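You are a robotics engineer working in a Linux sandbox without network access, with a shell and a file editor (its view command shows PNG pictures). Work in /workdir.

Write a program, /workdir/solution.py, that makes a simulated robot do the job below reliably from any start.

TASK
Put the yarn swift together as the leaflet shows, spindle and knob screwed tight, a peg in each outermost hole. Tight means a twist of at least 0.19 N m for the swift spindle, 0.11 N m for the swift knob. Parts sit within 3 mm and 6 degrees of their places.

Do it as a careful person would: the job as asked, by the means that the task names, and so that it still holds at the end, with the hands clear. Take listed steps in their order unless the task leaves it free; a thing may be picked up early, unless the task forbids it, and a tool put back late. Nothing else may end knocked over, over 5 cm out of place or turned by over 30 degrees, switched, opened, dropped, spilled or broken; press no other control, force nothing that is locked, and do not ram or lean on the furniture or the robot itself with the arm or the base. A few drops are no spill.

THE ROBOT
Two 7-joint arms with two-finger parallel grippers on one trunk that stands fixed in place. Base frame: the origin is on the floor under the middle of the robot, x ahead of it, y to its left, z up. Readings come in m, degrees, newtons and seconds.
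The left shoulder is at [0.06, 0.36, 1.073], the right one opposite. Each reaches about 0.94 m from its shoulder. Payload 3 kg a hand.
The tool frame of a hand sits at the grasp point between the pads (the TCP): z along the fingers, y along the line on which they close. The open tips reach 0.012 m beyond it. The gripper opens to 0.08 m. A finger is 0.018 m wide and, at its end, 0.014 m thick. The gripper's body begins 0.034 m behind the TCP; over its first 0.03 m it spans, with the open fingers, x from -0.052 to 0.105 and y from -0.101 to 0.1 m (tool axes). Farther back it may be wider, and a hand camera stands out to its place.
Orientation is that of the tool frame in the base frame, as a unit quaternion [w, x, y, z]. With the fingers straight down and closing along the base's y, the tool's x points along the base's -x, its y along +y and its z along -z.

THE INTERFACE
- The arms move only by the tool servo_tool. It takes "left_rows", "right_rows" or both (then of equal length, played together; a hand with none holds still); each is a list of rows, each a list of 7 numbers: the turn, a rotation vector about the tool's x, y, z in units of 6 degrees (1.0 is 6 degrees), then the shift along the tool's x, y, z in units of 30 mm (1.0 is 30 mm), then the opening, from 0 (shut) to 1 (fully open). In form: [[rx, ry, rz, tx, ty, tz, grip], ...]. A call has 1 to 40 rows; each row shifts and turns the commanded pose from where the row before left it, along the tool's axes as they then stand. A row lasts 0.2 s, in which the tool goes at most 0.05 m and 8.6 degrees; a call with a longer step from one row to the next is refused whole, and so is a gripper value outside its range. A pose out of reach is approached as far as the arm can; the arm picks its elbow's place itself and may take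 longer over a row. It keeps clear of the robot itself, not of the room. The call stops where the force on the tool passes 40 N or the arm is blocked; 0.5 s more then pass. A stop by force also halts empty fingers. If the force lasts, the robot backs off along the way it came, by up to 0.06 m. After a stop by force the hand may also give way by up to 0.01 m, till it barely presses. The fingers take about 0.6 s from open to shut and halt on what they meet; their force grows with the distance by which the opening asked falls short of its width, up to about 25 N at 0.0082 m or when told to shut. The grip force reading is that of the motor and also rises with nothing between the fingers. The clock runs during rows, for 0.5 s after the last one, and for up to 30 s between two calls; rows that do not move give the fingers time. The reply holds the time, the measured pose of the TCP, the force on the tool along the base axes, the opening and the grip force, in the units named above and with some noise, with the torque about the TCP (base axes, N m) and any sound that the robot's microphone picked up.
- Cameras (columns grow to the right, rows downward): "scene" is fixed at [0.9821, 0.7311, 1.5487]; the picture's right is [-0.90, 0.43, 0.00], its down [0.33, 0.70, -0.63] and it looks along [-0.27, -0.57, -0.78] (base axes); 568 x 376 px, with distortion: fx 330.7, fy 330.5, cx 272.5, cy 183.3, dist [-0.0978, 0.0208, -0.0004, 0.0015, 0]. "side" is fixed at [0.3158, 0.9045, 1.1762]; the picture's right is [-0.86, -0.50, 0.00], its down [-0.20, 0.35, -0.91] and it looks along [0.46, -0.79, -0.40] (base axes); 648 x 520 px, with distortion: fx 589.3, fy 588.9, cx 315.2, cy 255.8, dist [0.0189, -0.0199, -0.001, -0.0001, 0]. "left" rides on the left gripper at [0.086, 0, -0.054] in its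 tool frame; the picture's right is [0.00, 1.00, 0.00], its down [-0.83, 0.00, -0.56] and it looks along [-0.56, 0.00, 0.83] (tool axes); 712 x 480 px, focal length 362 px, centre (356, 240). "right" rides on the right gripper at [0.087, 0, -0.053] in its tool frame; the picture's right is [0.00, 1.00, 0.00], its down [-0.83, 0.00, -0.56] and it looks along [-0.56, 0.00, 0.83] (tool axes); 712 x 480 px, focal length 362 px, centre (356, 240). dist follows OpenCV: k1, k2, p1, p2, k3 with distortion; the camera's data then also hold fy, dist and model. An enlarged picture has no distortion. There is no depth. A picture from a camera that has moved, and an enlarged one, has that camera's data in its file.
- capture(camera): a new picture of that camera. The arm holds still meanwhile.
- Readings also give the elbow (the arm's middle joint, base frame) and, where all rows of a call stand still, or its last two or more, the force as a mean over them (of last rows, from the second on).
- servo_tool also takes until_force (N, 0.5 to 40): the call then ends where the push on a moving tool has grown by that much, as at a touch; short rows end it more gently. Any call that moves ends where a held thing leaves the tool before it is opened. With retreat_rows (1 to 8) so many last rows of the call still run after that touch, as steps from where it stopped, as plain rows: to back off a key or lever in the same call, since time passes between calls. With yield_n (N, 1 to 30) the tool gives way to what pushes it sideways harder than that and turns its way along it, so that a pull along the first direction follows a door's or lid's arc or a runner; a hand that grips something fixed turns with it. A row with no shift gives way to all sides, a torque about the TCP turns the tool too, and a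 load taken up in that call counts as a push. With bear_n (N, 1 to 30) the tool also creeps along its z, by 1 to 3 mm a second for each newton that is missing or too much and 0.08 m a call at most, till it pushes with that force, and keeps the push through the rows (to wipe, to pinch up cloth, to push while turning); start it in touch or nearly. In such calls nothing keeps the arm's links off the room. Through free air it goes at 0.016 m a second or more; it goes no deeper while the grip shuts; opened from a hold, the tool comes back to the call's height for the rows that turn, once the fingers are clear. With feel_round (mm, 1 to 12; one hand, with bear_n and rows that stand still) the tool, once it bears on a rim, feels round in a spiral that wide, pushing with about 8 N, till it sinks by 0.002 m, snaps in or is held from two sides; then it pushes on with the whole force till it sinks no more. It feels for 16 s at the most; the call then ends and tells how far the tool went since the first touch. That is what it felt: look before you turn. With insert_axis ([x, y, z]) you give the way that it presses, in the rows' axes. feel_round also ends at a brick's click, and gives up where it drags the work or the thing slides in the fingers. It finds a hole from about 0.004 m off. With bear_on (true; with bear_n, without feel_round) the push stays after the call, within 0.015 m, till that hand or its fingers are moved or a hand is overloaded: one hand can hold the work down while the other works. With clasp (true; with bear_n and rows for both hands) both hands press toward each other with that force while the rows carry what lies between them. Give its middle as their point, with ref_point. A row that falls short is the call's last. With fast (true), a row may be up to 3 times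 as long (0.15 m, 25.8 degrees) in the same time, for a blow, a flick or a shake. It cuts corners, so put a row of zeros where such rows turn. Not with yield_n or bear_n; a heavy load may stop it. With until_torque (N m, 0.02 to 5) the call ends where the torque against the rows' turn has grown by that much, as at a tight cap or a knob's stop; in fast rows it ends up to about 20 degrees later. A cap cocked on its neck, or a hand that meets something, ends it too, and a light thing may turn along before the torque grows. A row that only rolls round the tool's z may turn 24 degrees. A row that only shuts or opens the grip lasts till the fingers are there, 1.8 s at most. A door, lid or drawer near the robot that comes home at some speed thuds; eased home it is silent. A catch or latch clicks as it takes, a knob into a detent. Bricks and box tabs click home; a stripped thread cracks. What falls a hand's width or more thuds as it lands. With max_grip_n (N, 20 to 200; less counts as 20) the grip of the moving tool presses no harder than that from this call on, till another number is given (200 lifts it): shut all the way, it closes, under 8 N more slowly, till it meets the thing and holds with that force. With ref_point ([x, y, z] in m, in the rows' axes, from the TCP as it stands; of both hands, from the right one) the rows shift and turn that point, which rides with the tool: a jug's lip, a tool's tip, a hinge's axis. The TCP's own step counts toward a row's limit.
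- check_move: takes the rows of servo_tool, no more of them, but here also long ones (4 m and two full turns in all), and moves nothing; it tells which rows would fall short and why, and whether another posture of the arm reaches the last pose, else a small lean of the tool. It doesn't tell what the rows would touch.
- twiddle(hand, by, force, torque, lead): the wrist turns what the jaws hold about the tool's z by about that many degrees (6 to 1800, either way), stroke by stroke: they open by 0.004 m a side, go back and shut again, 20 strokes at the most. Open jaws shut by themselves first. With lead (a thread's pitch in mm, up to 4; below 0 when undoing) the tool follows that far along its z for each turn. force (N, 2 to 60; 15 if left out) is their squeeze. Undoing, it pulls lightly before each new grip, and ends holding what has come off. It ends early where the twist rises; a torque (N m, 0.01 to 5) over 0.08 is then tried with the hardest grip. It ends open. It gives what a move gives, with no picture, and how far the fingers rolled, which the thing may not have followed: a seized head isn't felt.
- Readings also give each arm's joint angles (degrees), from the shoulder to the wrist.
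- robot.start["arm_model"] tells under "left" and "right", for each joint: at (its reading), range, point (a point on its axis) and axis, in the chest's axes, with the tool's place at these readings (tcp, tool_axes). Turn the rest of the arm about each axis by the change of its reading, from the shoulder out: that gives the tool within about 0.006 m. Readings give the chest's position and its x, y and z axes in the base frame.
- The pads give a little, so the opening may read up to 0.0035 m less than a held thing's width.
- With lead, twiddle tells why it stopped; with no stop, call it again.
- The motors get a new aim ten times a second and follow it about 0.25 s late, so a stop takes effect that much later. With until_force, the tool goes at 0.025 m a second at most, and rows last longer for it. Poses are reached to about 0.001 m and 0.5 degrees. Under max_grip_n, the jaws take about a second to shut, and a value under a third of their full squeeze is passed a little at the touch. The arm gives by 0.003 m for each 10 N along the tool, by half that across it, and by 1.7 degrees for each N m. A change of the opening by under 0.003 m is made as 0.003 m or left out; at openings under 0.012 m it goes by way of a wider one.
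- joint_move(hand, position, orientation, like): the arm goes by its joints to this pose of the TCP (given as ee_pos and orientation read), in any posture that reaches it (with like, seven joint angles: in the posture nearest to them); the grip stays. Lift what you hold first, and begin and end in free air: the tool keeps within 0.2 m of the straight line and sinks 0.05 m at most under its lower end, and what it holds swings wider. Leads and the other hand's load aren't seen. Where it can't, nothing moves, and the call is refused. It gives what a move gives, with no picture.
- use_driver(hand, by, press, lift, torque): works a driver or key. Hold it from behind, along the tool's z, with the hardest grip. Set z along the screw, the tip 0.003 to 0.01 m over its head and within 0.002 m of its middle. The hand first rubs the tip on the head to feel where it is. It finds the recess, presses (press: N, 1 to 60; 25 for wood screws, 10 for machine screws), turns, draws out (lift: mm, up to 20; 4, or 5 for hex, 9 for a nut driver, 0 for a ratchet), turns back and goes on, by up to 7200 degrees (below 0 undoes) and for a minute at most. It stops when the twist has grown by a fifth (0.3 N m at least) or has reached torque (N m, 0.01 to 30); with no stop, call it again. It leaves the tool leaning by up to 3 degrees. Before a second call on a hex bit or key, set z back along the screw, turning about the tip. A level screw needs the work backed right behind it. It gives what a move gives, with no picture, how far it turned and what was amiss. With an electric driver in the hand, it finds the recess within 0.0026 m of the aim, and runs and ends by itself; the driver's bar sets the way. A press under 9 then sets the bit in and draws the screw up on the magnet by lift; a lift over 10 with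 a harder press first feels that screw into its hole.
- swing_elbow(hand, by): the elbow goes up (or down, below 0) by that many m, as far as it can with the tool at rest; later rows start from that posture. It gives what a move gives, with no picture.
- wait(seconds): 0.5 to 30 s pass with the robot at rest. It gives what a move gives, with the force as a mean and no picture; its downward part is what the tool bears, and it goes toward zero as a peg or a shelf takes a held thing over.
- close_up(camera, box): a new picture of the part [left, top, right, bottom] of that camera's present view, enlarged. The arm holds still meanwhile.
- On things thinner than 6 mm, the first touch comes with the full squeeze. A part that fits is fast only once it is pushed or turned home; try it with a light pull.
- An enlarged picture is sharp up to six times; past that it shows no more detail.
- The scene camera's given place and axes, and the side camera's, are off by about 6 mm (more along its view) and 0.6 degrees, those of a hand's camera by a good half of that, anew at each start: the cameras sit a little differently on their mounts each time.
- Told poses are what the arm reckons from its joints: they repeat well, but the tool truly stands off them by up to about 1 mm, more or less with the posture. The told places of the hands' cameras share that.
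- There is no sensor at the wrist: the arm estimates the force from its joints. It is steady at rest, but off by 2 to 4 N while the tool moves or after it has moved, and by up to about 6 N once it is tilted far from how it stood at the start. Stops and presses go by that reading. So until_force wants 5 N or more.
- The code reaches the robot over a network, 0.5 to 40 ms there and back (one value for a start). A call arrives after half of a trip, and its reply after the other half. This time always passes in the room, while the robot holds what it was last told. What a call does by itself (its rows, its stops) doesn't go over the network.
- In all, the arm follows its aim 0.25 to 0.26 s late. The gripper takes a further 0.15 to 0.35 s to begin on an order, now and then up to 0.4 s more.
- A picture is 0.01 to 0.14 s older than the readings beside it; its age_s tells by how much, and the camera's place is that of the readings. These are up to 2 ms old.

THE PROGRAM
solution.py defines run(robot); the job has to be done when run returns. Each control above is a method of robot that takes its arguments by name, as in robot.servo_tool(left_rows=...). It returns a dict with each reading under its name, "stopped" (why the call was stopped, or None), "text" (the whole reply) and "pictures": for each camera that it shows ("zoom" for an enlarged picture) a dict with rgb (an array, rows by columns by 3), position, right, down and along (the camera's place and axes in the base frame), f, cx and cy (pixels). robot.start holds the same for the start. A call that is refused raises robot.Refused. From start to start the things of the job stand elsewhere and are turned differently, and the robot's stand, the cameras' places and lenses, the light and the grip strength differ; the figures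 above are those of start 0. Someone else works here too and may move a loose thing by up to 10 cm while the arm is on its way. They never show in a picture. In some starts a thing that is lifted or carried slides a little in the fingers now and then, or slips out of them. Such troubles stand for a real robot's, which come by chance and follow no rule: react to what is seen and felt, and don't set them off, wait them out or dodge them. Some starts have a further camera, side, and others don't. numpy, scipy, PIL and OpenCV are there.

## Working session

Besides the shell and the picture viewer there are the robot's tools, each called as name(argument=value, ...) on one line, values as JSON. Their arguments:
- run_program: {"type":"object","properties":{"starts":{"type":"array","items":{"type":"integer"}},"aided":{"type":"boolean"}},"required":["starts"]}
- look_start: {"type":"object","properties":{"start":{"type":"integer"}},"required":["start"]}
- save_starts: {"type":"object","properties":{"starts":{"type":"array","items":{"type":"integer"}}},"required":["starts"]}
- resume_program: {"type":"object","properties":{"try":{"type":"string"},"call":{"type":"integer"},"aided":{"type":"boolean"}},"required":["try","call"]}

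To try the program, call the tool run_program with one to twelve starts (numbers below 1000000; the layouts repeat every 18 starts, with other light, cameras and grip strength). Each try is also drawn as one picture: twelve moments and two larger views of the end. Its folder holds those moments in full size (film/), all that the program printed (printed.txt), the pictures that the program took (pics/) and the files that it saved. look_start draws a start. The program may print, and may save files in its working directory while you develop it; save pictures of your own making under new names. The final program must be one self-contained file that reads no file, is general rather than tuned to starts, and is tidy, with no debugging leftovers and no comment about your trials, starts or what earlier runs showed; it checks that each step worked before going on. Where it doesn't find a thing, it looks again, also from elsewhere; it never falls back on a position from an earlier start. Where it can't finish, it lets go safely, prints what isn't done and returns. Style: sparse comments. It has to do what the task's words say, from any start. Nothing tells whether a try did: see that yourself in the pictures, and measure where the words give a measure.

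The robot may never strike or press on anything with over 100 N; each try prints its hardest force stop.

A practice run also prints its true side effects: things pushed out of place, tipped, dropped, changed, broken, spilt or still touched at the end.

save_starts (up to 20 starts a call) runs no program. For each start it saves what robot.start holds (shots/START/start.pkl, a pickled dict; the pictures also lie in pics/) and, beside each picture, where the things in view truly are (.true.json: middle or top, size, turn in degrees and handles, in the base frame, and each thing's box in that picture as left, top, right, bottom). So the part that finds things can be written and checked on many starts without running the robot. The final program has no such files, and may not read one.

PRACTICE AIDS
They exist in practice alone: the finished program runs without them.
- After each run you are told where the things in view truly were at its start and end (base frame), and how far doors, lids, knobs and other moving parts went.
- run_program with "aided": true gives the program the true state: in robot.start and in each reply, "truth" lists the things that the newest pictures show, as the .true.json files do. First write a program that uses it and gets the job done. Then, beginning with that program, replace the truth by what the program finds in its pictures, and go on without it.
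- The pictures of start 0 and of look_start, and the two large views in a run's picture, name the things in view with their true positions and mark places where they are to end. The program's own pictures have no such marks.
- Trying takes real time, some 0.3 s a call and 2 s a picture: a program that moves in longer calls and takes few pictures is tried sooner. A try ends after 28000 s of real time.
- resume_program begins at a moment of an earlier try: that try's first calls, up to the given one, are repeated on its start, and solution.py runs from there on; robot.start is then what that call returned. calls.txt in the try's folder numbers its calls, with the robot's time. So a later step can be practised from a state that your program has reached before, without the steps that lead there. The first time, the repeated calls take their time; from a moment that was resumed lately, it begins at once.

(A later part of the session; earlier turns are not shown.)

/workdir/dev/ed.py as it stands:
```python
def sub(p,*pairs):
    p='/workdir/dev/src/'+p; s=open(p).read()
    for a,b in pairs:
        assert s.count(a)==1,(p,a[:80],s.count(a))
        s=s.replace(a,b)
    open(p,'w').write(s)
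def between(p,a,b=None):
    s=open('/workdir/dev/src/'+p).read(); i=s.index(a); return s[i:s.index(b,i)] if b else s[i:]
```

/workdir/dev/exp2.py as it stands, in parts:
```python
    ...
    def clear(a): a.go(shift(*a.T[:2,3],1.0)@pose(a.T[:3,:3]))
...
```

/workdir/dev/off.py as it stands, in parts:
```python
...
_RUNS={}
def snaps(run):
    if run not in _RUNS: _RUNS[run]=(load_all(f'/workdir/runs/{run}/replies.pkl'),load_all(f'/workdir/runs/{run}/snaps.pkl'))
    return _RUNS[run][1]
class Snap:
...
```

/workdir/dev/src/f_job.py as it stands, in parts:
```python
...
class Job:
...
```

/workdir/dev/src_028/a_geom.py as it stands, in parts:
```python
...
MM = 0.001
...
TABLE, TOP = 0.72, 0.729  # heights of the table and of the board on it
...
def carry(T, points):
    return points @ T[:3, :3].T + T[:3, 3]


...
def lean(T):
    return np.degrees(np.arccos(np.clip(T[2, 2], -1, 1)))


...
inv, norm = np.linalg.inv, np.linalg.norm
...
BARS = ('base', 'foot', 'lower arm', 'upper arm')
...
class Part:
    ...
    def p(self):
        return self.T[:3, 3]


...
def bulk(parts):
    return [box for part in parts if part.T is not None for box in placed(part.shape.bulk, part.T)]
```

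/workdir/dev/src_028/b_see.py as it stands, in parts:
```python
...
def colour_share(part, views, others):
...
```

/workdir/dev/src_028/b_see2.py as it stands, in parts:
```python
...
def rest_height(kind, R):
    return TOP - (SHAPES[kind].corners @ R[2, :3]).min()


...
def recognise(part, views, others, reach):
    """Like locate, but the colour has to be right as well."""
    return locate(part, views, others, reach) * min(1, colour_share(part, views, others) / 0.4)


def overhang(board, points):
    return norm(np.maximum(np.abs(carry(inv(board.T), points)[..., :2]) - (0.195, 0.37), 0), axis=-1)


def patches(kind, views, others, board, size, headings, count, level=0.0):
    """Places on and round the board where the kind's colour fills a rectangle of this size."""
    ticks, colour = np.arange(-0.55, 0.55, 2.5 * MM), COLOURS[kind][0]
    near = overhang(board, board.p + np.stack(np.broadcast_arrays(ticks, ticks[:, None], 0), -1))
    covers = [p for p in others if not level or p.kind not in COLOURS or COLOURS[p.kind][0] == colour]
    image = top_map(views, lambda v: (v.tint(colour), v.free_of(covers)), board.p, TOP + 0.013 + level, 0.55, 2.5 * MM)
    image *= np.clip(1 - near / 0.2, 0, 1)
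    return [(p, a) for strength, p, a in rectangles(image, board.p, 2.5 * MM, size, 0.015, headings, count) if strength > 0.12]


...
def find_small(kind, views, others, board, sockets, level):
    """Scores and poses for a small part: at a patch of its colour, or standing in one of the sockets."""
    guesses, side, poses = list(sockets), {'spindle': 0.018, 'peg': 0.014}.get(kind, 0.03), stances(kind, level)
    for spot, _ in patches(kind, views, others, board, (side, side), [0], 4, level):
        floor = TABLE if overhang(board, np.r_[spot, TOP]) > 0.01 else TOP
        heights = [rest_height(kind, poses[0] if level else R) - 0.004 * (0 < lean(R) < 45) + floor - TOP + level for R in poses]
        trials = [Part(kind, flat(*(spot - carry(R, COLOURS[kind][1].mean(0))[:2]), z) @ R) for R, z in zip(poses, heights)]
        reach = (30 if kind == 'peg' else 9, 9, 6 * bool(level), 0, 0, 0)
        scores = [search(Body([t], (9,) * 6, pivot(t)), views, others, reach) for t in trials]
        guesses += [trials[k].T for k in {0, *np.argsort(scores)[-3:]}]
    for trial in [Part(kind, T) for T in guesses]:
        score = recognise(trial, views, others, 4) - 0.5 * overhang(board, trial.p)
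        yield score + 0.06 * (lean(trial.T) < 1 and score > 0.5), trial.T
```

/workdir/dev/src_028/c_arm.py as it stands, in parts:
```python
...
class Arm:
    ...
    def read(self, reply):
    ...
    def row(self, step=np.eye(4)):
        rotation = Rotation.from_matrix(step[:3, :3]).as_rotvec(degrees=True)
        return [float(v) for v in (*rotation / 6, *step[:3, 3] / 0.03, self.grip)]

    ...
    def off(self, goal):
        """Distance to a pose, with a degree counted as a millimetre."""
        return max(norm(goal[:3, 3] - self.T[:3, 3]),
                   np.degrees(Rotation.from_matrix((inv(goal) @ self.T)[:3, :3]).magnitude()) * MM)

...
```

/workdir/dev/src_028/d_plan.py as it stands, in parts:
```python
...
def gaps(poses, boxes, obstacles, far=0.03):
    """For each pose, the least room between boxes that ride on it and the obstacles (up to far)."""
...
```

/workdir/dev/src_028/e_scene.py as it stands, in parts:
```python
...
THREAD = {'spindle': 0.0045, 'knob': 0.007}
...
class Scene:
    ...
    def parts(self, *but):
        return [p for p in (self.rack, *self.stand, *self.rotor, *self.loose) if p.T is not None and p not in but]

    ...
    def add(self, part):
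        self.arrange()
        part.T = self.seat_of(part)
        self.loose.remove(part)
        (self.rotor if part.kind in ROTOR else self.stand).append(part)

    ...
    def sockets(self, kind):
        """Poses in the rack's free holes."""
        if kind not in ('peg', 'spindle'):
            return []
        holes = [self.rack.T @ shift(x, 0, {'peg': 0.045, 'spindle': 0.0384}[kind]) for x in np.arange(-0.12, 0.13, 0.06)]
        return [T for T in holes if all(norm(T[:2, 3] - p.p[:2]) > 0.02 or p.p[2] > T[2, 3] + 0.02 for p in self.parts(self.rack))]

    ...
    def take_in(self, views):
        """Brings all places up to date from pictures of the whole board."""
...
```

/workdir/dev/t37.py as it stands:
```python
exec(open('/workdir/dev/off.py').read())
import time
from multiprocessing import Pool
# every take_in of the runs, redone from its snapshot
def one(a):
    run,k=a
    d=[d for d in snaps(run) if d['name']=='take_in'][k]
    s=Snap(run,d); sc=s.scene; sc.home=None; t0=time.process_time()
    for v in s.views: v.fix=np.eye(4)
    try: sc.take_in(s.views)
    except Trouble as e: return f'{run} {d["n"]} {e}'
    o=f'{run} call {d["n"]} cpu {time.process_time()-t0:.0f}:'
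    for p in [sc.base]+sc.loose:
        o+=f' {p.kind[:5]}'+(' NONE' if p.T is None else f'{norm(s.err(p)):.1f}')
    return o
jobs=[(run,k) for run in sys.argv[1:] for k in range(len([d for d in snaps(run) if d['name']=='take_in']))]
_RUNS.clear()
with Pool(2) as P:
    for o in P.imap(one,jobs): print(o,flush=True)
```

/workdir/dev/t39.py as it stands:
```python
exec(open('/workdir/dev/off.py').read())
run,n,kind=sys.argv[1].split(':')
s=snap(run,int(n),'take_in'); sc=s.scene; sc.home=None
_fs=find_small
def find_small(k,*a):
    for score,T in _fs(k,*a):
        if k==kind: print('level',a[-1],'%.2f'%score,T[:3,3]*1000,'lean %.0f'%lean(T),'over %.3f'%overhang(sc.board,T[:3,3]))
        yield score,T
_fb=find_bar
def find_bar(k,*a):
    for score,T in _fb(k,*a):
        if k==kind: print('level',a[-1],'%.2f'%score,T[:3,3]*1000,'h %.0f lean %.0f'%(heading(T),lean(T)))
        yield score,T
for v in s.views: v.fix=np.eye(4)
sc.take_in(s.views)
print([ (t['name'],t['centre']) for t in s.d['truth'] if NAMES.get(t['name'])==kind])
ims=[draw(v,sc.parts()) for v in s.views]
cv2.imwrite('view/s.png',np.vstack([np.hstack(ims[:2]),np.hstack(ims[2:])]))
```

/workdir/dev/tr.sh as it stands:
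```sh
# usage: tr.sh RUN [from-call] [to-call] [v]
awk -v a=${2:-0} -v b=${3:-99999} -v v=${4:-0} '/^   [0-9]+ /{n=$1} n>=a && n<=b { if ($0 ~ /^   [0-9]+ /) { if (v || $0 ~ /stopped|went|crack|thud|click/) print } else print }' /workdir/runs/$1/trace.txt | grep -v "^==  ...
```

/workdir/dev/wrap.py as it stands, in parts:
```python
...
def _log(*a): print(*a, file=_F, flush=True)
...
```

View /workdir/view/s.png

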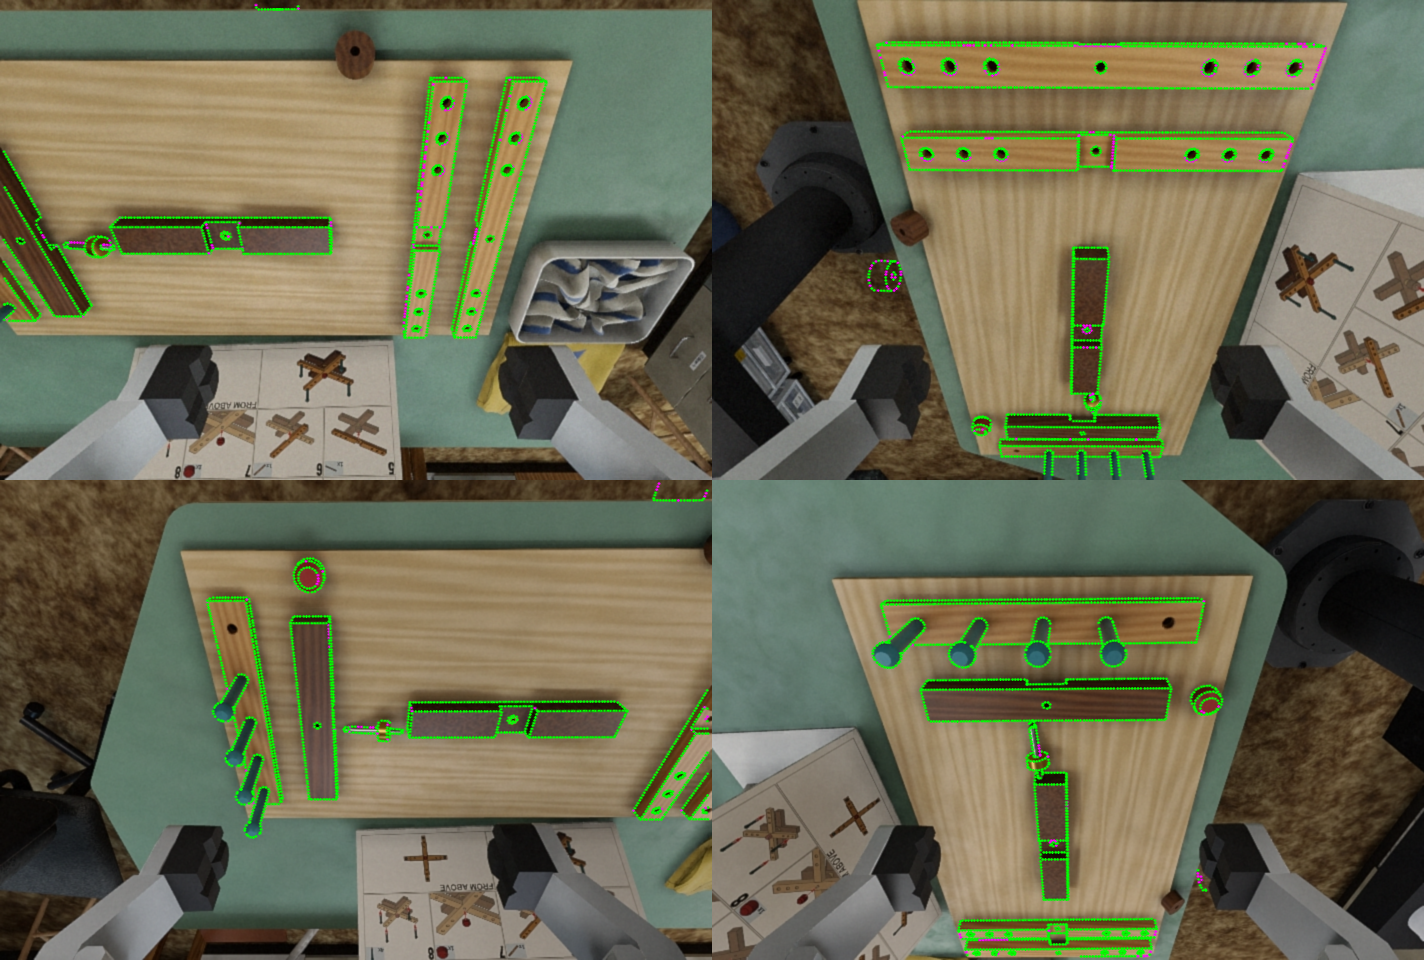

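```bash
cd /workdir; python3 - <<'E'
exec(open('/workdir/dev/ed.py').read())
sub('b_see2.py',("""def overhang(board, points):
    return norm(np.maximum(np.abs(carry(inv(board.T), points)[..., :2]) - (0.195, 0.37), 0), axis=-1)
""","""def overhang(board, points, weights=(1, 1)):
    return norm(np.maximum(np.abs(carry(inv(board.T), points)[..., :2]) - (0.195, 0.37), 0) * weights, axis=-1)


def stray(board, points):
    \"\"\"How unlikely a place is for a part. Off the board's long sides, floor and leaflet can look like one.\"\"\"
    return overhang(board, points, (4, 0.6))
"""),
("""    near = overhang(board, board.p + np.stack(np.broadcast_arrays(ticks, ticks[:, None], 0), -1))
""",""),
("""    image *= np.clip(1 - near / 0.2, 0, 1)
""","""    image *= np.clip(1 - stray(board, board.p + np.stack(np.broadcast_arrays(ticks, ticks[:, None], 0), -1)) / 0.15, 0, 1)
"""),
("""        floor = TABLE if overhang(board, np.r_[spot, TOP]) > 0.01 else TOP
        heights = [rest_height(kind, poses[0] if level else R) - 0.004 * (0 < lean(R) < 45) + floor - TOP + level for R in poses]
""","""        sunk = [overhang(board, np.r_[spot, TOP]) > 0.01 or not level and 0 < lean(R) < 45 for R in poses]
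        heights = [rest_height(kind, poses[0] if level else R) + level - (TOP - TABLE) * low for R, low in zip(poses, sunk)]
"""),
("""        score = recognise(trial, views, others, 4) - 0.5 * overhang(board, trial.p)
""","""        score = recognise(trial, views, others, 4) - stray(board, trial.p)
"""))
E
python3 dev/t39.py 029_start24:18:ring | head -30; python3 dev/t39.py 028_start7:18:ring | head -30; OMP_NUM_THREADS=1 timeout 500 python3 dev/t37.py 029_start{23,24,26,28,31,32,33,35} 028_start{19,21,7,11,27}
```

```text
level 0 0.57 [551.777 328.27  738.933] lean 0 over 0.008
level 0 0.81 [554.059 328.134 737.293] lean 30 over 0.005
level 0 0.63 [553.176 329.99  738.656] lean 26 over 0.006
level 0 0.60 [ 656.639 -308.916  730.085] lean 0 over 0.106
level 0 0.52 [ 656.896 -305.275  737.156] lean 30 over 0.102
level 0 0.45 [ 654.77  -304.874  737.459] lean 27 over 0.102
level 0 0.52 [ 666.188 -311.617  737.987] lean 91 over 0.109
[('spacer ring', [0.555, 0.329, 0.738])]
level 0 0.52 [554.05  253.111 738.46 ] lean 8 over 0.007
level 0 0.64 [555.425 252.322 738.774] lean 27 over 0.006
level 0 0.82 [555.685 253.207 738.582] lean 30 over 0.006
level 0 0.62 [555.772 253.214 738.329] lean 27 over 0.006
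level 0 0.64 [934.811 589.359 730.028] lean 0 over 0.052
level 0 0.61 [931.566 587.253 737.968] lean 89 over 0.050
level 0 0.74 [931.593 578.594 738.208] lean 90 over 0.041
level 0 0.46 [851.398 593.074 730.266] lean 0 over 0.055
level 0 0.35 [853.527 597.899 737.343] lean 29 over 0.060
level 0 0.63 [854.529 596.352 737.36 ] lean 27 over 0.059
level 0 0.48 [845.474 596.922 737.256] lean 29 over 0.059
[('spacer ring', [0.555, 0.253, 0.738])]
029_start23 call 18 cpu 11: basenan foot1.7 spind1.3 ring1.0 lower1.9 upper1.8 knob1.4 peg2.1 peg1.8 peg1.5 peg1.3
029_start23 call 614 cpu 4: base1.2
029_start24 call 18 cpu 10: basenan foot0.8 spind0.6 ring1.5 lower0.7 upper1.0 knob0.7 peg1.1 peg1.0 peg1.0 peg0.9
029_start24 call 233 cpu 3: base1.2 ring1.3 lower1.3 upper1.0 knob0.7 peg1.2 peg1.2 peg1.2 peg1.1
029_start24 call 676 cpu 4: basenan
029_start26 call 18 cpu 10: basenan foot2.6 spind3.0 ring3.3 lower2.9 upper2.9 knob2.7 peg3.3 peg3.2 peg2.8 peg3.0
029_start26 call 730 cpu 3: base2.9
029_start28 call 18 cpu 10: basenan foot1.9 spind1.3 ring2.1 lower2.8 upper2.6 knob2.1 peg2.3 peg2.1 peg2.0 peg1.9
029_start28 call 646 cpu 4: base2.0
029_start31 call 18 cpu 10: basenan foot0.7 spind1.0 ring1.5 lower1.4 upper1.2 knob0.2 peg0.7 peg0.5 peg0.4 peg0.5
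029_start31 call 241 cpu 3: base0.7 ring1.2 lower1.2 upper0.8 knob0.3 peg1.2 peg0.7 peg0.5 peg0.6
029_start31 call 726 cpu 16: basenan
029_start32 call 18 cpu 10: basenan foot1.5 spind1.7 ring3.2 lower2.2 upper2.0 knob2.3 peg1.0 peg1.0 peg0.9 peg0.9
029_start32 call 671 cpu 3: base1.5
029_start33 call 18 cpu 10: basenan foot4.4 spind3.9 ring4.5 lower5.5 upper5.6 knob4.0 peg4.7 peg4.4 peg4.7 peg4.6
029_start33 call 105 cpu 3: basenan spind4.4 ring4.4 lower5.0 upper5.1 knob3.9 peg4.6 peg4.4 peg4.3 peg4.3
029_start33 call 723 cpu 3: basenan
029_start35 call 18 cpu 9: basenan foot1.9 spind2.8 ring2.2 lower1.5 upper1.4 knob2.1 peg1.4 peg1.6 peg1.8 peg1.4
029_start35 call 47 cpu 2: base1.6 foot2.4 spind2.8 ring2.4 lower1.8 upper1.6 knob2.5 peg1.2 peg1.2 peg1.6 peg1.1
029_start35 call 328 cpu 3: basenan upper2.6 knob2.4 peg1.7 peg1.6 peg1.9 peg1.6
029_start35 call 672 cpu 3: basenan
028_start19 call 18 cpu 9: basenan foot0.7 spind0.6 ring2.0 lower1.3 upper1.6 knob1.1 peg1.3 peg1.4 peg1.3 peg1.2
028_start19 call 696 cpu 3: base0.6
028_start21 call 18 cpu 9: basenan foot1.1 spind0.5 ring0.9 lower1.1 upper1.0 knob0.7 peg1.3 peg1.1 peg1.1 peg1.2
028_start21 call 59 cpu 2: base0.7 foot0.5 spind0.4 ring0.5 lower1.0 upper0.9 knob0.7 peg1.2 peg1.1 peg1.0 peg1.0
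028_start21 call 674 cpu 4: basenan
028_start7 call 18 cpu 11: basenan foot1.0 spind2.2 ring0.9 lower1.5 upper1.3 knob1.3 peg1.3 peg1.2 peg0.7 peg1.0
028_start7 call 680 cpu 4: base1.4
028_start11 call 18 cpu 10: basenan foot1.1 spind1.0 ring1.5 lower1.9 upper2.0 knob1.1 peg1.5 peg1.6 peg1.3 peg1.2
028_start11 call 47 cpu 5: base1.4 foot1.0 spind0.8 ring2.0 lower2.2 upper2.2 knob1.3 peg1.5 peg1.5 peg1.3 peg1.1
028_start11 call 103 cpu 3: basenan spind0.7 ring1.7 lower2.4 upper2.6 knob1.2 peg1.3 peg1.1 peg1.2 peg1.0
028_start11 call 317 cpu 2: basenan lower2.4 upper1.8 knob1.0 peg1.6 peg1.2 peg1.1 peg1.2
028_start11 call 676 cpu 4: basenan peg1.6
028_start11 call 708 cpu 3: base1.3 peg1.6
028_start11 call 766 cpu 4: basenan
028_start27 call 18 cpu 9: basenan foot0.9 spind0.8 ring1.5 lower2.2 upper2.3 knob0.6 peg1.1 peg0.9 peg0.8 peg0.6
028_start27 call 757 cpu 3: base1.0
```

```bash
cd /workdir; cat > dev/mates.py <<'E'
import sys,re
for run in sys.argv[1:]:
    o=[]; cur=None
    for l in open(f'/workdir/runs/{run}/trace.txt'):
        if l.startswith('>>') or l.startswith('!!'):
            if cur: o.append(f'{cur[0][:5]}:{cur[1]/3:.3g}' + ('!' if l.startswith('!!') else '')); cur=None
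            m=re.match(r'>> mate \[.*?\] \w+<([a-z ]+)\[',l)
            if m: cur=[m[1],0]
        elif cur and l.startswith('== refit_load'): cur[1]+=1
    print(run,*o)
E
python3 dev/mates.py 028_start{19,21,22,7,11,27} 029_start{23,24,26,28,31,32,33,35}
cat > dev/t40.py <<'E'
exec(open('/workdir/dev/off.py').read())
from multiprocessing import Pool
# true and false candidates for small parts: edge score, colour share
def one(a):
    run,k=a; d=[d for d in snaps(run) if d['name']=='take_in'][k]
    s=Snap(run,d); sc=s.scene; sc.home=None
    for v in s.views: v.fix=np.eye(4)
    sc.take_in(s.views); out=[]
    for part in [p for p in sc.loose if p.kind in('ring','knob','spindle')]+[p for p in sc.loose if p.kind=='peg'][:1]:
        T0=part.T; part.T=None
        for level in (0,0.012,0.036):
          for score,T in find_small(part.kind,s.views,sc.parts(),sc.board,sc.sockets(part.kind) if level==0 else [],level):
            t=Part(part.kind,T); true=norm(T[:3,3]-T0[:3,3])<0.004
            near=norm(T[:2,3]-T0[:2,3])<0.04
            cs=[colour_share(t,[v],sc.parts()) for v in s.views]
            if level==0 or gaps(T[None], t.shape.bulk, bulk(sc.parts()))[0] < 4 * MM: out.append((run,d['n'],part.kind,level,true,near,score,colour_share(t,s.views,sc.parts()),T[:3,3]*1000,cs))
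        part.T=T0
    _RUNS.clear(); return out
jobs=[(run,0) for run in sys.argv[1:]]
with Pool(2) as P: out=sum(P.map(one,jobs),[])
pickle.dump(out,open('/tmp/cands.pkl','wb'))
for kind in('ring','knob','spindle','peg'):
    print(kind,'true best per run:',*['%.2f/%.2f'%max([(o[6],o[7]) for o in out if o[0]==r and o[2]==kind and o[4]] or [(0,0)]) for r in sys.argv[1:]])
    for o in sorted([o for o in out if o[2]==kind and not o[5]],key=lambda o:-o[6])[:12]: print('   false',o[0],o[3],'%.2f col %.2f'%o[6:8],o[8].round(),np.round(o[9],1))
E
OMP_NUM_THREADS=1 timeout 570 python3 dev/t40.py 028_start{19,21,22,7,11,27} 029_start{23,24,26,28,31,32,33,35} 027_start{0,2,12,16}
```

```text
028_start19
028_start21
028_start22
028_start7
028_start11
028_start27
029_start23
029_start24
029_start26
029_start28
029_start31
029_start32
029_start33
029_start35
ring true best per run: 0.97/1.00 1.04/1.00 1.03/0.92 0.82/1.00 1.03/1.00 0.92/1.00 1.03/1.00 0.81/1.00 1.00/1.00 1.03/1.00 0.92/1.00 0.94/0.92 1.03/1.00 1.04/0.91 0.91/0.88 0.92/1.00 0.92/1.00 1.01/1.00
   false 028_start7 0 0.74 col 0.69 [932. 579. 738.] [0.7 0.  0.  0. ]
   false 028_start7 0 0.64 col 0.77 [935. 589. 730.] [0.8 0.  0.  0. ]
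   false 028_start7 0 0.63 col 0.95 [855. 596. 737.] [1. 0. 0. 0.]
   false 028_start7 0 0.61 col 0.94 [932. 587. 738.] [0.9 0.  0.  0. ]
   false 029_start23 0 0.60 col 0.51 [843. 597. 737.] [0.5 0.  0.  0. ]
   false 028_start22 0 0.60 col 0.89 [855. 594. 737.] [0.9 0.  0.  0. ]
   false 029_start24 0 0.60 col 0.79 [ 657. -309.  730.] [0.  0.  0.8 0. ]
   false 029_start28 0 0.59 col 0.52 [935. 588. 730.] [0.5 0.  0.  0. ]
   false 029_start33 0 0.59 col 0.39 [842. 656. 737.] [0.4 0.  0.  0. ]
   false 029_start28 0 0.59 col 0.83 [929. 597. 738.] [0.8 0.  0.  0. ]
   false 028_start11 0 0.56 col 0.65 [851. 598. 738.] [0.7 0.  0.  0. ]
   false 029_start35 0 0.56 col 0.81 [ 653. -302.  737.] [0.  0.  0.8 0. ]
knob true best per run: 1.00/0.87 0.95/1.00 0.96/1.00 0.97/1.00 0.96/1.00 0.93/1.00 0.90/1.00 0.94/1.00 0.98/1.00 0.95/1.00 0.98/1.00 0.97/1.00 0.93/1.00 0.95/1.00 0.99/0.89 0.92/1.00 0.87/1.00 0.95/1.00
   false 028_start19 0.036 0.21 col 0.25 [761.  47. 772.] [0. 1. 0. 0.]
spindle true best per run: 0.87/0.68 0.86/0.79 0.85/0.80 0.80/0.68 0.79/0.84 0.77/0.65 0.80/0.86 0.83/0.58 0.84/0.83 0.70/0.70 0.79/0.70 0.85/0.84 0.72/0.60 0.78/0.77 0.81/0.83 0.81/0.75 0.79/0.73 0.95/0.65
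   false 027_start16 0 0.43 col 0.57 [937. 579. 731.] [0.6 0.  0.  0. ]
   false 027_start16 0 0.39 col 0.32 [936. 579. 732.] [0.3 0.  0.  0. ]
   false 028_start7 0 0.38 col 0.35 [944. 550. 731.] [0.4 0.  0.  0. ]
   false 027_start0 0.012 0.19 col 0.19 [620. -54. 746.] [0.  0.6 0.  0. ]
   false 029_start35 0.036 0.18 col 0.19 [583. -13. 769.] [0.  0.6 0.  0. ]
   false 028_start7 0 0.18 col 0.16 [950. 583. 731.] [0.2 0.  0.  0. ]
   false 028_start7 0 0.17 col 0.14 [956. 571. 731.] [0.1 0.  0.  0. ]
   false 027_start16 0 0.17 col 0.26 [963. 569. 731.] [0.3 0.  0.  0. ]
   false 029_start28 0.012 0.10 col 0.10 [ 595. -137.  748.] [0.  0.3 0.  0. ]
   false 029_start28 0.012 0.07 col 0.09 [ 595. -139.  744.] [0.  0.3 0.  0. ]
   false 027_start12 0.012 0.05 col 0.07 [927. 495. 748.] [0. 0. 0. 1.]
   false 028_start19 0.012 0.05 col 0.04 [933. 508. 750.] [0.  0.  0.  0.2]
peg true best per run: 1.04/1.00 1.04/1.00 1.04/1.00 1.04/1.00 1.04/1.00 1.04/1.00 1.04/0.86 1.04/1.00 1.05/1.00 1.04/1.00 1.04/0.73 1.05/1.00 1.03/0.80 1.04/0.76 1.03/1.00 1.04/1.00 1.04/1.00 1.04/1.00
   false 029_start35 0 0.28 col 0.28 [ 874. -161.  738.] [0.  0.1 0.6 0. ]
   false 029_start35 0.036 0.24 col 0.22 [ 880. -157.  771.] [0.  0.1 0.3 0.6]
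   false 029_start35 0 0.15 col 0.12 [ 857. -196.  737.] [0.  0.  0.4 0. ]
   false 029_start35 0.036 0.15 col 0.17 [ 871. -163.  774.] [0.  0.  0.3 0.2]
   false 029_start35 0 0.15 col 0.14 [ 873. -196.  738.] [0.  0.  0.4 0. ]
   false 028_start11 0 0.15 col 0.14 [ 898. -196.  739.] [0.5 0.2 0.  0. ]
   false 028_start22 0 0.14 col 0.14 [ 898. -197.  737.] [0.5 0.2 0.  0. ]
   false 027_start12 0 0.12 col 0.35 [ 891. -243.  729.] [0. 1. 0. 0.]
   false 027_start16 0 0.10 col 0.09 [ 847. -196.  738.] [0.  0.2 0.  0. ]
   false 027_start2 0 0.10 col 0.09 [ 898. -197.  738.] [0.3 0.2 0.  0. ]
   false 028_start21 0 0.09 col 0.08 [ 896. -198.  738.] [0.  0.2 0.  0. ]
   false 029_start26 0 0.08 col 0.07 [ 848. -194.  737.] [0.  0.2 0.  0. ]
```

```bash
cd /workdir; python3 - <<'E'
exec(open('/workdir/dev/ed.py').read())
sub('b_see2.py',("Off the board's long sides, floor and leaflet can look like one.","Off the board, the floor or the leaflet can look like one."),("(4, 0.6))","(4, 2))"),("-1)) / 0.15, 0, 1)","-1)) / 0.25, 0, 1)"))
E
sed -i 's/>> mate \\\[.\*?\\\] \\w+</>> mate \\[.*?\\] +\\w+</' dev/mates.py; python3 dev/mates.py 028_start{19,21,22,7,11,27} 029_start{23,24,26,28,31,32,33,35}
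```

```text
028_start19 foot:1 spind:1 ring:1 lower:1 upper:2 knob:1 peg:1 peg:1 peg:1 peg:1
028_start21 foot:1 spind:1 ring:1 lower:2 upper:1 knob:1 peg:1 peg:1 peg:1 peg:1
028_start22 foot:1 spind:1 ring:1 lower:1 upper:1 knob:1 peg:1 peg:1 peg:1 peg:2
028_start7 foot:2 spind:1 ring:2 lower:1 upper:1 knob:1 peg:1 peg:1 peg:1 peg:1
028_start11 foot:0! foot:1 spind:1 ring:1 lower:0! lower:2 upper:1 knob:1 peg:1 peg:1 peg:1 peg:0! peg:1
028_start27 foot:1 spind:1 ring:1 lower:1 upper:1 knob:1 peg:1 peg:1 peg:1 peg:1
029_start23 foot:1 spind:1 ring:1 lower:1 upper:1 knob:1 peg:1 peg:1 peg:1 peg:1
029_start24 foot:1 spind:1 ring:1 lower:1 upper:1 knob:1 peg:1 peg:1 peg:2 peg:1
029_start26 foot:3 spind:1 ring:2 lower:1 upper:1 knob:1 peg:1 peg:1 peg:1 peg:1
029_start28 foot:2 spind:1 ring:1 lower:1 upper:1 knob:1 peg:1 peg:1 peg:1 peg:1
029_start31 foot:1 spind:1 ring:1 lower:1 upper:1 knob:1 peg:1 peg:1 peg:1 peg:1
029_start32 foot:1 spind:1 ring:1 lower:1 upper:1 knob:1 peg:2 peg:1 peg:1 peg:1
029_start33 foot:2 spind:1 ring:1 lower:1 upper:1 knob:1 peg:1 peg:2 peg:1 peg:1
029_start35 foot:0! foot:1 spind:1 ring:1 lower:1 upper:1 knob:1 peg:1 peg:1 peg:1 peg:1
```

```bash
cd /workdir; for r in 029_start26 029_start33 029_start28 028_start7; do echo == $r; awk '/^>> mate.*foot/{s=1} /^== gauge/{if(s)exit} s' runs/$r/trace.txt | grep "^== refit\|FORCE\|stopped\|^>>" | sed -E 's/ +/ /g; s/\[ /[/g; s/^== (refit_load) base\[[^]]*\] h[^ ]* l[^ ]* (err\[[^]]*\] )?spin[^ ]*/== \1/; s/ cpu[0-9.]*//; s/servo_t //; s/ q\[.*until_force/ uf/; s/stopped in row ([0-9]+) .*/FORCE@\1/' | cut -c1-170; done
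```

```text
== 029_start26
>> mate [42 t73.5] left<foot[669.4 -64. 764. ] h174.8 l0.1 err[0.4 1. 0. ]> 
== refit_load left<foot[753.3 220.3 788. ] h179.7 l0.2 err[-0.7 0.3 0. ]> -> 0.8436 held[-1.8 0. 0. ][-0. -0.1 0.4]
== refit base[755.3 169.3 739.8] h90.2 l0.1 err[0.3 1.3 -0.2] spin0.0 5 3 -> 0.91
== refit_load left<foot[754.6 169. 769.5] h-179.9 l0.5 err[-0.4 0. 0.5]> -> 0.8116 held[-1.7 0. 0.2][-0.1 0.1 0.4]
 54 L17 p[687.6,169.5,756.2] F[0.0,0.6,1.1] M[-0.04,0.17,0.04] w39.8/35.6 uf=5 | FORCE@11
 55 L8 p[687.2,169.5,755.6] F[-0.4,0.8,-1.1] M[-0.09,0.27,0.04] w39.8/36.5 uf=5 | FORCE@4
== refit_load left<foot[755.4 169.7 751.1] h-179.8 l1.0 err[-0.6 -0.3 0.1]> -> 0.8469 held[-1.8 0. 0.2][-0.1 0.6 0.2]
== refit base[755.5 169.3 740. ] h90.1 l0.0 err[0.5 1.3 -0. ] spin0.0 5 3 -> 0.8721
== refit_load left<foot[755.2 219.3 786.8] h-179.8 l0.3 err[0.2 0.3 -0.2]> -> 0.9012 held[-1.9 0. 0. ][-0.1 0.4 0.2]
== refit base[755.7 169.5 739.8] h90.0 l0.1 err[0.7 1.5 -0.2] spin0.0 5 3 -> 0.9004
== refit_load left<foot[755.7 169.1 769.7] h179.7 l0.4 err[-0.3 0.1 -0.3]> -> 0.8453 held[-1.8 0. 0.2][-0.1 0.6 0.2]
== refit_load left<foot[756.2 169.9 740.3] h179.9 l0.3 err[0.2 -0.1 0.3]> -> 0.9254 held[-1.8 0.1 0.2][-0.1 0.8 0.1]
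== refit base[756.7 173. 739.9] h89.9 l0.1 err[-0.3 4. -0.1] spin0.0 5 3 -> 0.7471
== refit_load left<foot[757.8 222.8 786.8] h179.9 l0.3 err[-0.2 -0.2 -0.2]> -> 0.9101 held[-1.9 0. 0. ][-0.2 0.5 0.1]
== refit base[756. 171.6 739.8] h89.9 l0.1 err[0. 1.6 -0.2] spin0.0 5 3 -> 0.9161
== refit_load left<foot[756.2 170.8 770.7] h179.9 l0.3 err[0.2 -0.2 -0.3]> -> 0.8745 held[-1.8 0. 0.2][-0.1 0.7 0.1]
 87 L4 p[687.3,172.2,745.7] F[-1.7,0.7,2.2] M[-0.02,0.15,-0.02] w39.8/35.7 uf=7 | FORCE@4
== refit_load left<foot[755.6 172.8 740.5] h-179.5 l0.3 err[-0.4 -0.2 0.5]> -> 0.8757 held[-1.7 0.1 0.2][-0.1 0.8 0. ]
== refit base[756.3 171.9 740.5] h90.8 l0.0 err[0.3 -1.1 0.5] spin0.0 5 3 -> 0.7074
== refit base[756. 172.7 740.8] h90.7 l0.0 err[-0. -0.3 0.8] spin0.0 5 3 -> 0.7121
== 029_start33
>> mate [27 t53.0] left<foot[755.1 -25.2 765.1] h179.9 l0.2 err[0.1 0.8 1.1]> 
== refit_load left<foot[752.5 271.7 785.1] h179.9 l0.1 err[-0.5 -0.3 0.1]> -> 0.9717 held[-1. 0.2 1. ][-0.2 0.1 0.2]
== refit base[754.6 218.8 739.7] h89.9 l0.1 err[-0.4 0.8 -0.3] spin0.0 5 3 -> 0.7988
== refit_load left<foot[754.5 218. 770.2] h179.8 l0.4 err[-0.5 -1. 0.2]> -> 0.9322 held[-1. 0.2 1.1][-0.2 0.2 0.3]
 37 L17 p[685.5,219.1,757.6] F[-0.8,1.3,2.4] M[-0.19,0.01,-0.16] w39.7/35.8 uf=5 | FORCE@13
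 38 L8 p[685.3,219.0,757.5] F[-0.1,1.7,1.7] M[-0.29,-0.03,-0.12] w39.7/35.7 uf=5 | FORCE@4
== refit_load left<foot[755.1 219. 750.7] h-180.0 l0.2 err[0.1 -0. -0.3]> -> 0.9267 held[-0.9 0.1 0.9][-0.2 -0.1 0.3]
== refit base[754.7 218.8 739.8] h89.9 l0.1 err[-0.3 0.8 -0.2] spin0.0 5 3 -> 0.8087
== refit_load left<foot[755.1 268.5 786.7] h179.9 l0.1 err[0.1 -0.5 -0.3]> -> 0.9683 held[-1. 0.1 1. ][-0.2 0.2 0.2]
== refit base[754.8 218.6 739.8] h90.0 l0.2 err[-0.2 0.6 -0.2] spin0.0 5 3 -> 0.8384
== refit_load left<foot[755.2 218.1 770.3] h179.9 l0.2 err[-0.8 0.1 0.3]> -> 0.9503 held[-1. 0.2 1. ][-0.2 0.1 0.2]
== refit_load left<foot[755.5 219.3 740.4] h179.8 l0.1 err[-0.5 -0.7 0.4]> -> 0.9163 held[-1. 0.1 1. ][-0.2 0. 0.2]
== refit base[755.3 220.4 740.1] h89.8 l0.2 err[-0.7 1.4 0.1] spin0.0 5 3 -> 0.7721
== refit base[755.4 220.5 740. ] h89.9 l0.4 err[-0.6 1.5 0. ] spin0.0 5 3 -> 0.8253
== 029_start28
>> mate [42 t71.5] left<foot[708.3 -71. 764. ] h176.8 l0.2 err[1.3 -0. -0. ]> 
== refit_load left<foot[755.7 217. 785.8] h179.9 l0.2 err[-0.3 0. -0.2]> -> 0.8593 held[-1.8 0. 0.1][0. 0. -0.2]
== refit base[755.2 166.6 740.2] h90.0 l0.1 err[0.2 -1.4 0.2] spin0.0 5 3 -> 0.787
== refit_load left<foot[755. 166.6 771.4] h-179.5 l0.2 err[0. 0.6 0.4]> -> 0.8099 held[-1.7 0.1 0. ][0. 0. -0.3]
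 52 L17 p[707.1,166.4,767.0] F[-0.2,0.3,0.6] M[0.0,-0.01,0.12] w40.0/42.3 uf=5 | FORCE@4
 53 L15 p[707.2,166.7,756.9] F[-1.7,1.9,-0.6] M[-0.28,-0.19,0.08] w40.0/41.8 uf=5 | FORCE@9
== refit_load left<foot[755.3 166.4 751.1] h180.0 l0.4 err[-0.7 0.4 0.1]> -> 0.8743 held[-1.7 0.1 -0.1][0. -0. -0.2]
== refit base[755. 166.7 738.8] h89.6 l0.3 err[0. -1.3 -1.2] spin0.0 5 3 -> 0.6526
== refit_load left<foot[755.7 216.4 787.2] h-180.0 l0.2 err[-0.3 0.4 0.2]> -> 0.8822 held[-1.8 0. 0.1][-0. 0. -0.3]
== refit base[755.9 166.4 740.4] h90.0 l0.0 err[0.9 -1.6 0.4] spin0.0 5 3 -> 0.7645
== refit_load left<foot[755.2 165.7 771. ] h179.9 l0.1 err[0.2 0.7 -0. ]> -> 0.8498 held[-1.7 0.1 0. ][-0.1 -0. -0.3]
== refit_load left<foot[755.7 166.6 740.5] h-179.6 l0.1 err[-0.3 0.6 0.5]> -> 0.8156 held[-1.6 0. -0.3][-0. -0.3 -0.2]
== refit base[756.5 165.3 740.3] h90.3 l0.2 err[0.5 -1.7 0.3] spin0.0 5 3 -> 0.6385
== refit base[756.1 165.9 738.4] h90.4 l0.3 err[0.1 -1.1 -1.6] spin0.0 5 3 -> 0.7515
== 028_start7
>> mate [27 t53.7] left<foot[713.3 -69. 765.1] h172.1 l0.4 err[0.3 -0. 0.1]> 
== refit_load left<foot[755.6 218.2 785.4] h-179.7 l0.1 err[0.6 0.2 0.4]> -> 0.836 held[-0.3 -0.2 0.5][0.1 0.2 -0.3]
== refit base[755.1 166.7 740. ] h90.1 l0.0 err[0.1 -1.3 0. ] spin0.0 5 3 -> 0.8661
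== refit_load left<foot[754.4 166.3 770.3] h179.9 l0.1 err[0.4 0.3 0.3]> -> 0.8121 held[-0.3 -0.2 0.4][0.2 0.2 -0.3]
 38 L17 p[704.8,165.3,756.5] F[0.6,-0.6,1.8] M[0.12,0.27,0.07] w39.8/30.9 uf=5 | FORCE@12
 39 L8 p[705.1,165.6,756.4] F[0.3,-0.2,1.6] M[0.01,0.28,0.11] w39.8/31.2 uf=5 | FORCE@4
== refit_load left<foot[754.4 166.1 750.7] h-179.6 l0.2 err[-0.6 0.1 -0.3]> -> 0.8597 held[-0.8 -0.1 0.2][0.2 0.1 -0.3]
== refit base[754.6 166.7 740.2] h89.9 l0.3 err[0.6 -1.3 0.2] spin0.0 5 3 -> 0.8722
== refit_load left<foot[755.7 216.1 787.5] h179.8 l0.1 err[-0.3 0.1 0.5]> -> 0.8937 held[-0.8 -0.2 0.4][0.2 0.2 -0.3]
== refit base[754.5 166.4 739.9] h89.9 l0.0 err[-0.5 -1.6 -0.1] spin0.0 5 3 -> 0.8141
== refit_load left<foot[754.4 166.1 770.2] h179.8 l0.1 err[-0.6 0.1 0.2]> -> 0.9155 held[-0.8 -0.2 0.3][0.2 0.2 -0.3]
== refit_load left<foot[754. 167.5 740.5] h179.9 l0.3 err[-0. -0.5 0.5]> -> 0.9221 held[-0.8 -0.1 0. ][0.2 -0.2 -0.3]
== refit base[754.4 166. 739.9] h89.8 l0.1 err[-0.6 -1. -0.1] spin0.0 5 3 -> 0.7661
== refit base[754.7 165.8 740.3] h89.8 l0.6 err[-0.3 -1.2 0.3] spin0.0 5 3 -> 0.8154
```

```bash
cd /workdir; for r in 028_start11 029_start33 029_start35; do echo == $r; grep -B7 "^!! \(mate\|fetch\|hand_over\|lay_down\): the .* slipped" runs/$r/trace.txt | sed -E 's/ +/ /g; s/\[ /[/g; s/servo_t //; s/ F\[.*\] M\[[^]]*\]//; s/q\[[^]]*\]//' | cut -c1-150; done; grep "^>> fetch\|^>> make_room\|^>> rake\|^>> shove\|^== route" runs/028_start11/trace.txt | tail -22 | sed -E 's/ +/ /g; s/\[ /[/g' | cut -c1-170
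```

```text
== 028_start11
 22 R2 p[683.2,-76.9,775.2] w52.0/0.2  t42.6 | 
 23 R6 p[682.6,-77.5,753.1] w52.0/0.0  t44.3 until_force=8 | 
 24 R2 p[682.8,-77.3,745.9] w52.0/0.2  t45.2 until_force=8 | 
 25 R2 p[682.9,-77.5,745.7] w39.8/34.1  t46.5 | 
 26 R2 p[682.4,-77.7,770.6] w39.8/33.5  t47.6 | 
>> mate [26 t47.6] right<foot[752.3 -77.2 764.8] h-179.6 l0.2 err[-2.7 0.8 -1.2]> 
 27 R11 p[685.1,103.1,806.3] w21.6/0.1  t49.9 | stopped in row 10 (right hand): the held thing left the tool; the commanded pose is now the measured o
!! mate: the foot slipped out of the fingers
--
 79 L2 p[601.0,-122.2,786.3] w20.9/0.1  t131.8 | 
 80 L6 p[601.1,-121.1,765.5] w20.9/0.0  t133.5 until_force=8 | 
 81 L3 p[600.9,-122.2,756.5] w20.9/0.0  t134.6 until_force=8 | 
 82 L2 p[601.1,-122.0,756.6] w13.1/34.1  t136.0 | 
 83 L2 p[600.6,-122.1,780.9] w13.1/34.6  t136.9 | 
>> lay_down [83 t136.9] left<spindle[599.4 -136.2 763.6] h159.4 l103.0 err[-0.6 1.8 -0.4]> 
 84 L10 p[604.3,-45.9,788.4] w0.0/26.7  t138.2 | stopped in row 5 (left hand): the held thing left the tool; the commanded pose is now the measured on
!! lay_down: the spindle slipped out of the fingers
--
 293 L2 p[791.5,418.5,773.6] w44.4/0.0  t444.5 | 
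 294 L6 p[791.7,418.7,751.8] w44.4/0.0  t446.2 until_force=8 | 
 295 L3 p[790.9,418.0,743.4] w44.4/0.1  t447.3 until_force=8 | 
 296 L2 p[791.2,418.0,743.9] w31.7/34.2  t448.6 | 
 297 L2 p[790.7,418.2,769.1] w32.4/0.1  t449.6 | 
>> mate [297 t449.6] left<lower arm[754.7 417.9 763.6] h0.5 l0.3 err[-1.3 -0.1 25.6]> 
 298 L13 p[790.9,418.7,774.4] w0.0/23.6  t450.1 | stopped in row 1 (left hand): the held thing left the tool; the commanded pose is now the measured o
!! mate: the lower arm slipped out of the fingers
--
 653 R2 p[875.7,-162.0,823.7] w26.2/0.0  t960.8 | 
 654 R6 p[875.3,-161.5,801.8] w26.2/0.0  t962.5 until_force=8 | 
 655 R3 p[875.6,-162.0,793.8] w26.2/0.1  t963.6 until_force=8 | 
 656 R2 p[876.2,-162.7,793.9] w13.3/33.8  t965.0 | 
 657 R2 p[876.0,-162.4,819.1] w13.3/33.7  t965.9 | 
>> mate [657 t965.9] right<peg[875.4 -162.4 798.9] h0.1 l0.1 err[0.4 -0.4 -0.1]> 
 658 R29 p[755.0,22.2,963.5] w0.0/24.5  t969.5 | heard: thud | stopped in row 16 (right hand): the held thing left the tool; the commanded pose is now
!! mate: the peg slipped out of the fingers
== 029_start33
 80 R2 p[716.1,12.2,775.6] w38.3/0.1  t133.3 | 
 81 R6 p[715.0,12.7,752.8] w38.3/0.1  t135.0 until_force=8 | 
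 82 R2 p[715.3,12.8,745.6] w38.3/0.1  t136.0 until_force=8 | 
 83 R2 p[715.3,12.8,745.7] w24.9/36.5  t137.3 | 
 84 R2 p[715.0,12.8,770.8] w24.9/36.2  t138.4 | 
>> hand_over [84 t138.4] right c3.1 grip[2. 0. -15.3] t102 roll-45 seat=True
 85 R13 p[674.8,69.8,816.8] w0.0/25.3  t140.3 | stopped in row 7 (right hand): the held thing left the tool; the commanded pose is now the measured on
!! hand_over: the spindle slipped out of the fingers
== 029_start35
 23 L2 p[673.2,-70.7,776.8] w51.8/0.0  t47.2 | 
 24 L6 p[673.6,-69.9,752.7] w51.8/0.1  t48.9 until_force=8 | 
 25 L2 p[673.8,-70.5,745.6] w51.8/0.0  t49.9 until_force=8 | 
 26 L2 p[673.6,-70.6,745.6] w39.7/41.1  t51.2 | 
 27 L2 p[673.4,-70.4,771.3] w40.3/0.0  t52.1 | 
>> mate [27 t52.1] left<foot[742. -83. 766.] h169.6 l0.3 err[2. 1. 26.]> 
 28 L15 p[673.1,-70.6,777.5] w0.0/31.0  t52.6 | stopped in row 1 (left hand): the held thing left the tool; the commanded pose is now the measured one
!! mate: the foot slipped out of the fingers
--
== locate upper arm[754.8 493. 739. ] h-0.2 l0.1 err[-0.2 -0. 1. ] 0.91
== route upper arm[754.8 493. 739. ] h-0.2 l0.1 err[-0.2 -0. 1. ] False -> left c2.4 grip[50. 0. 5.5] t0 roll-0 seat=True cpu0.1
 305 L2 p[805.2,492.9,774.3] w43.8/0.0  t446.4 | 
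 306 L6 p[804.3,492.6,753.5] w43.8/0.0  t448.1 until_force=8 | 
 307 L3 p[804.9,492.3,745.0] w43.8/0.2  t449.3 until_force=8 | 
 308 L2 p[804.6,493.3,744.4] w31.7/41.3  t451.1 | 
 309 L2 p[804.9,493.1,768.6] w24.0/0.1  t452.0 | 
!! fetch: the upper arm slipped out of the fingers
== route peg[875.6 -160.6 774.2] h0.2 l0.2 err[0.6 1.4 0.2] -> right c3.3 grip[0. 0. 20.] t-25 roll0 seat=True cpu0.1
>> fetch [648 t951.3] peg[875.6 -160.6 774.2] h0.2 l0.2 err[0.6 1.4 0.2] 
== route peg[875.6 -160.6 774.2] h0.2 l0.2 err[0.6 1.4 0.2] False -> right c3.3 grip[0. 0. 20.] t-25 roll0 seat=True cpu0.1
== route peg[875.6 -162.2 773.7] h0.2 l0.7 err[0.6 -0.2 -0.3] False -> right c2.3 grip[0. 0. 20.] t-25 roll0 seat=True cpu0.1
== route peg[740.7 4.3 737.8] h-165.1 l86.7 err[-0.3 1.3 0.8] -> left cinf grip[0. 0. 20.] t0 roll-172 seat=True cpu1.2
== route peg[740.7 4.3 737.8] h-165.1 l86.7 err[-0.3 1.3 0.8] -> left cinf grip[0. 0. 20.] t0 roll-172 seat=True cpu1.2
== route peg[740.7 4.3 737.8] h-165.1 l86.7 err[-0.3 1.3 0.8] -> left cinf grip[0. 0. 20.] t0 roll-172 seat=True cpu1.0
== route peg[740.7 4.3 737.8] h-165.1 l86.7 err[-0.3 1.3 0.8] -> left cinf grip[0. 0. 20.] t0 roll-172 seat=True cpu1.1
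== route peg[740.7 4.3 737.8] h-165.1 l86.7 err[-0.3 1.3 0.8] -> left cinf grip[0. 0. 20.] t0 roll-172 seat=True cpu1.2
>> fetch [676 t996.6] peg[740.7 4.3 737.8] h-165.1 l86.7 err[-0.3 1.3 0.8] 
== route peg[740.7 4.3 737.8] h-165.1 l86.7 err[-0.3 1.3 0.8] False -> left cinf grip[0. 0. 20.] t0 roll-172 seat=True cpu1.2
>> make_room [676 t996.6] peg[740.7 4.3 737.8] h-165.1 l86.7 err[-0.3 1.3 0.8]
>> shove [676 t996.6] 45 
== route peg[740.7 4.3 737.8] h-167.9 l86.8 err[-0.3 1.3 0.8] -> left c8.8 grip[8.1 0. 19.9] t54 roll8 seat=True cpu0.1
== route peg[740.7 4.3 737.8] h-167.9 l86.8 err[-0.3 1.3 0.8] -> left c8.9 grip[8.1 0. 19.9] t54 roll8 seat=True cpu0.1
== route peg[740.7 4.3 737.8] h-167.9 l86.8 err[-0.3 1.3 0.8] -> left c8.9 grip[8.1 0. 19.9] t54 roll8 seat=True cpu0.1
== route peg[740.7 4.3 737.8] h-167.9 l86.8 err[-0.3 1.3 0.8] -> left c8.9 grip[8.1 0. 19.9] t54 roll8 seat=True cpu0.1
== route peg[740.7 4.3 737.8] h-167.9 l86.8 err[-0.3 1.3 0.8] -> left c8.9 grip[8.1 0. 19.9] t54 roll8 seat=True cpu0.1
>> fetch [708 t1054.8] peg[740.7 4.3 737.8] h-167.9 l86.8 err[-0.3 1.3 0.8] 
== route peg[740.7 4.3 737.8] h-167.9 l86.8 err[-0.3 1.3 0.8] False -> left c8.8 grip[8.1 0. 19.9] t54 roll8 seat=True cpu0.1
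== route peg[741.8 3.8 738. ] h-160.9 l87.3 err[0.8 0.8 1. ] False -> left c7.9 grip[8.1 0. 19.9] t54 roll8 seat=True cpu0.1
>> shove [737 t1093.3] -32.42
```

```bash
cd /workdir; python3 - <<'E'
exec(open('/workdir/dev/ed.py').read())
sub('e_scene.py',("""        return beside < (3 if part.kind == 'peg' else 2.2) * MM and -5 * MM < over < height + 2 * MM \\
            and turned_ < slack + (3 if part.kind in BARS else 6)
""","""        return (beside < (2.2 if part.kind in THREAD else 5) * MM and -5 * MM < over < height + 2 * MM
                and turned_ < slack + (3 if part.kind in BARS else 6))
"""))
E
cat > dev/stress.py <<'E'
import random as _random
_rng = _random.Random(); _doomed = {}; _seen = set()
_fetch = Job.fetch
def _f(s, part, *a):
    if not _seen: _rng.seed(int(abs(s.scene.base.p[0] * 1e7)))
    m = _fetch(s, part, *a)
    if id(part) not in _seen and _rng.random() < 0.7: _doomed[m.arm] = 1
    _seen.add(id(part))
    return m
Job.fetch = _f
_play = Arm.play
def _p(s, rows, **o):
    if s.load and _doomed.pop(s, 0):
        k = _rng.randrange(min(len(rows), 17 if _rng.random() < 0.7 else 40))
        rows = [list(r) for r in rows[:k + 4]] + [s.row() for _ in range(8)]
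        for r in rows[k:k + 3]: r[6] = min(1, (s.grasp.width + 0.02) / 0.08)
        _log(f'## drop {s.load.kind} at row {k}'); print('DROP', s.load.kind, k)
    return _play(s, rows, **o)
Arm.play = _p
_nt=[0]; _sv=Job.survey
def _survey(s):
    _nt[0]+=1
    if _nt[0]>24: raise RuntimeError('stop: too many troubles')
    return _sv(s)
Job.survey=_survey
E
sh dev/build.sh dev/stress.py
```

```text
(no output)
```

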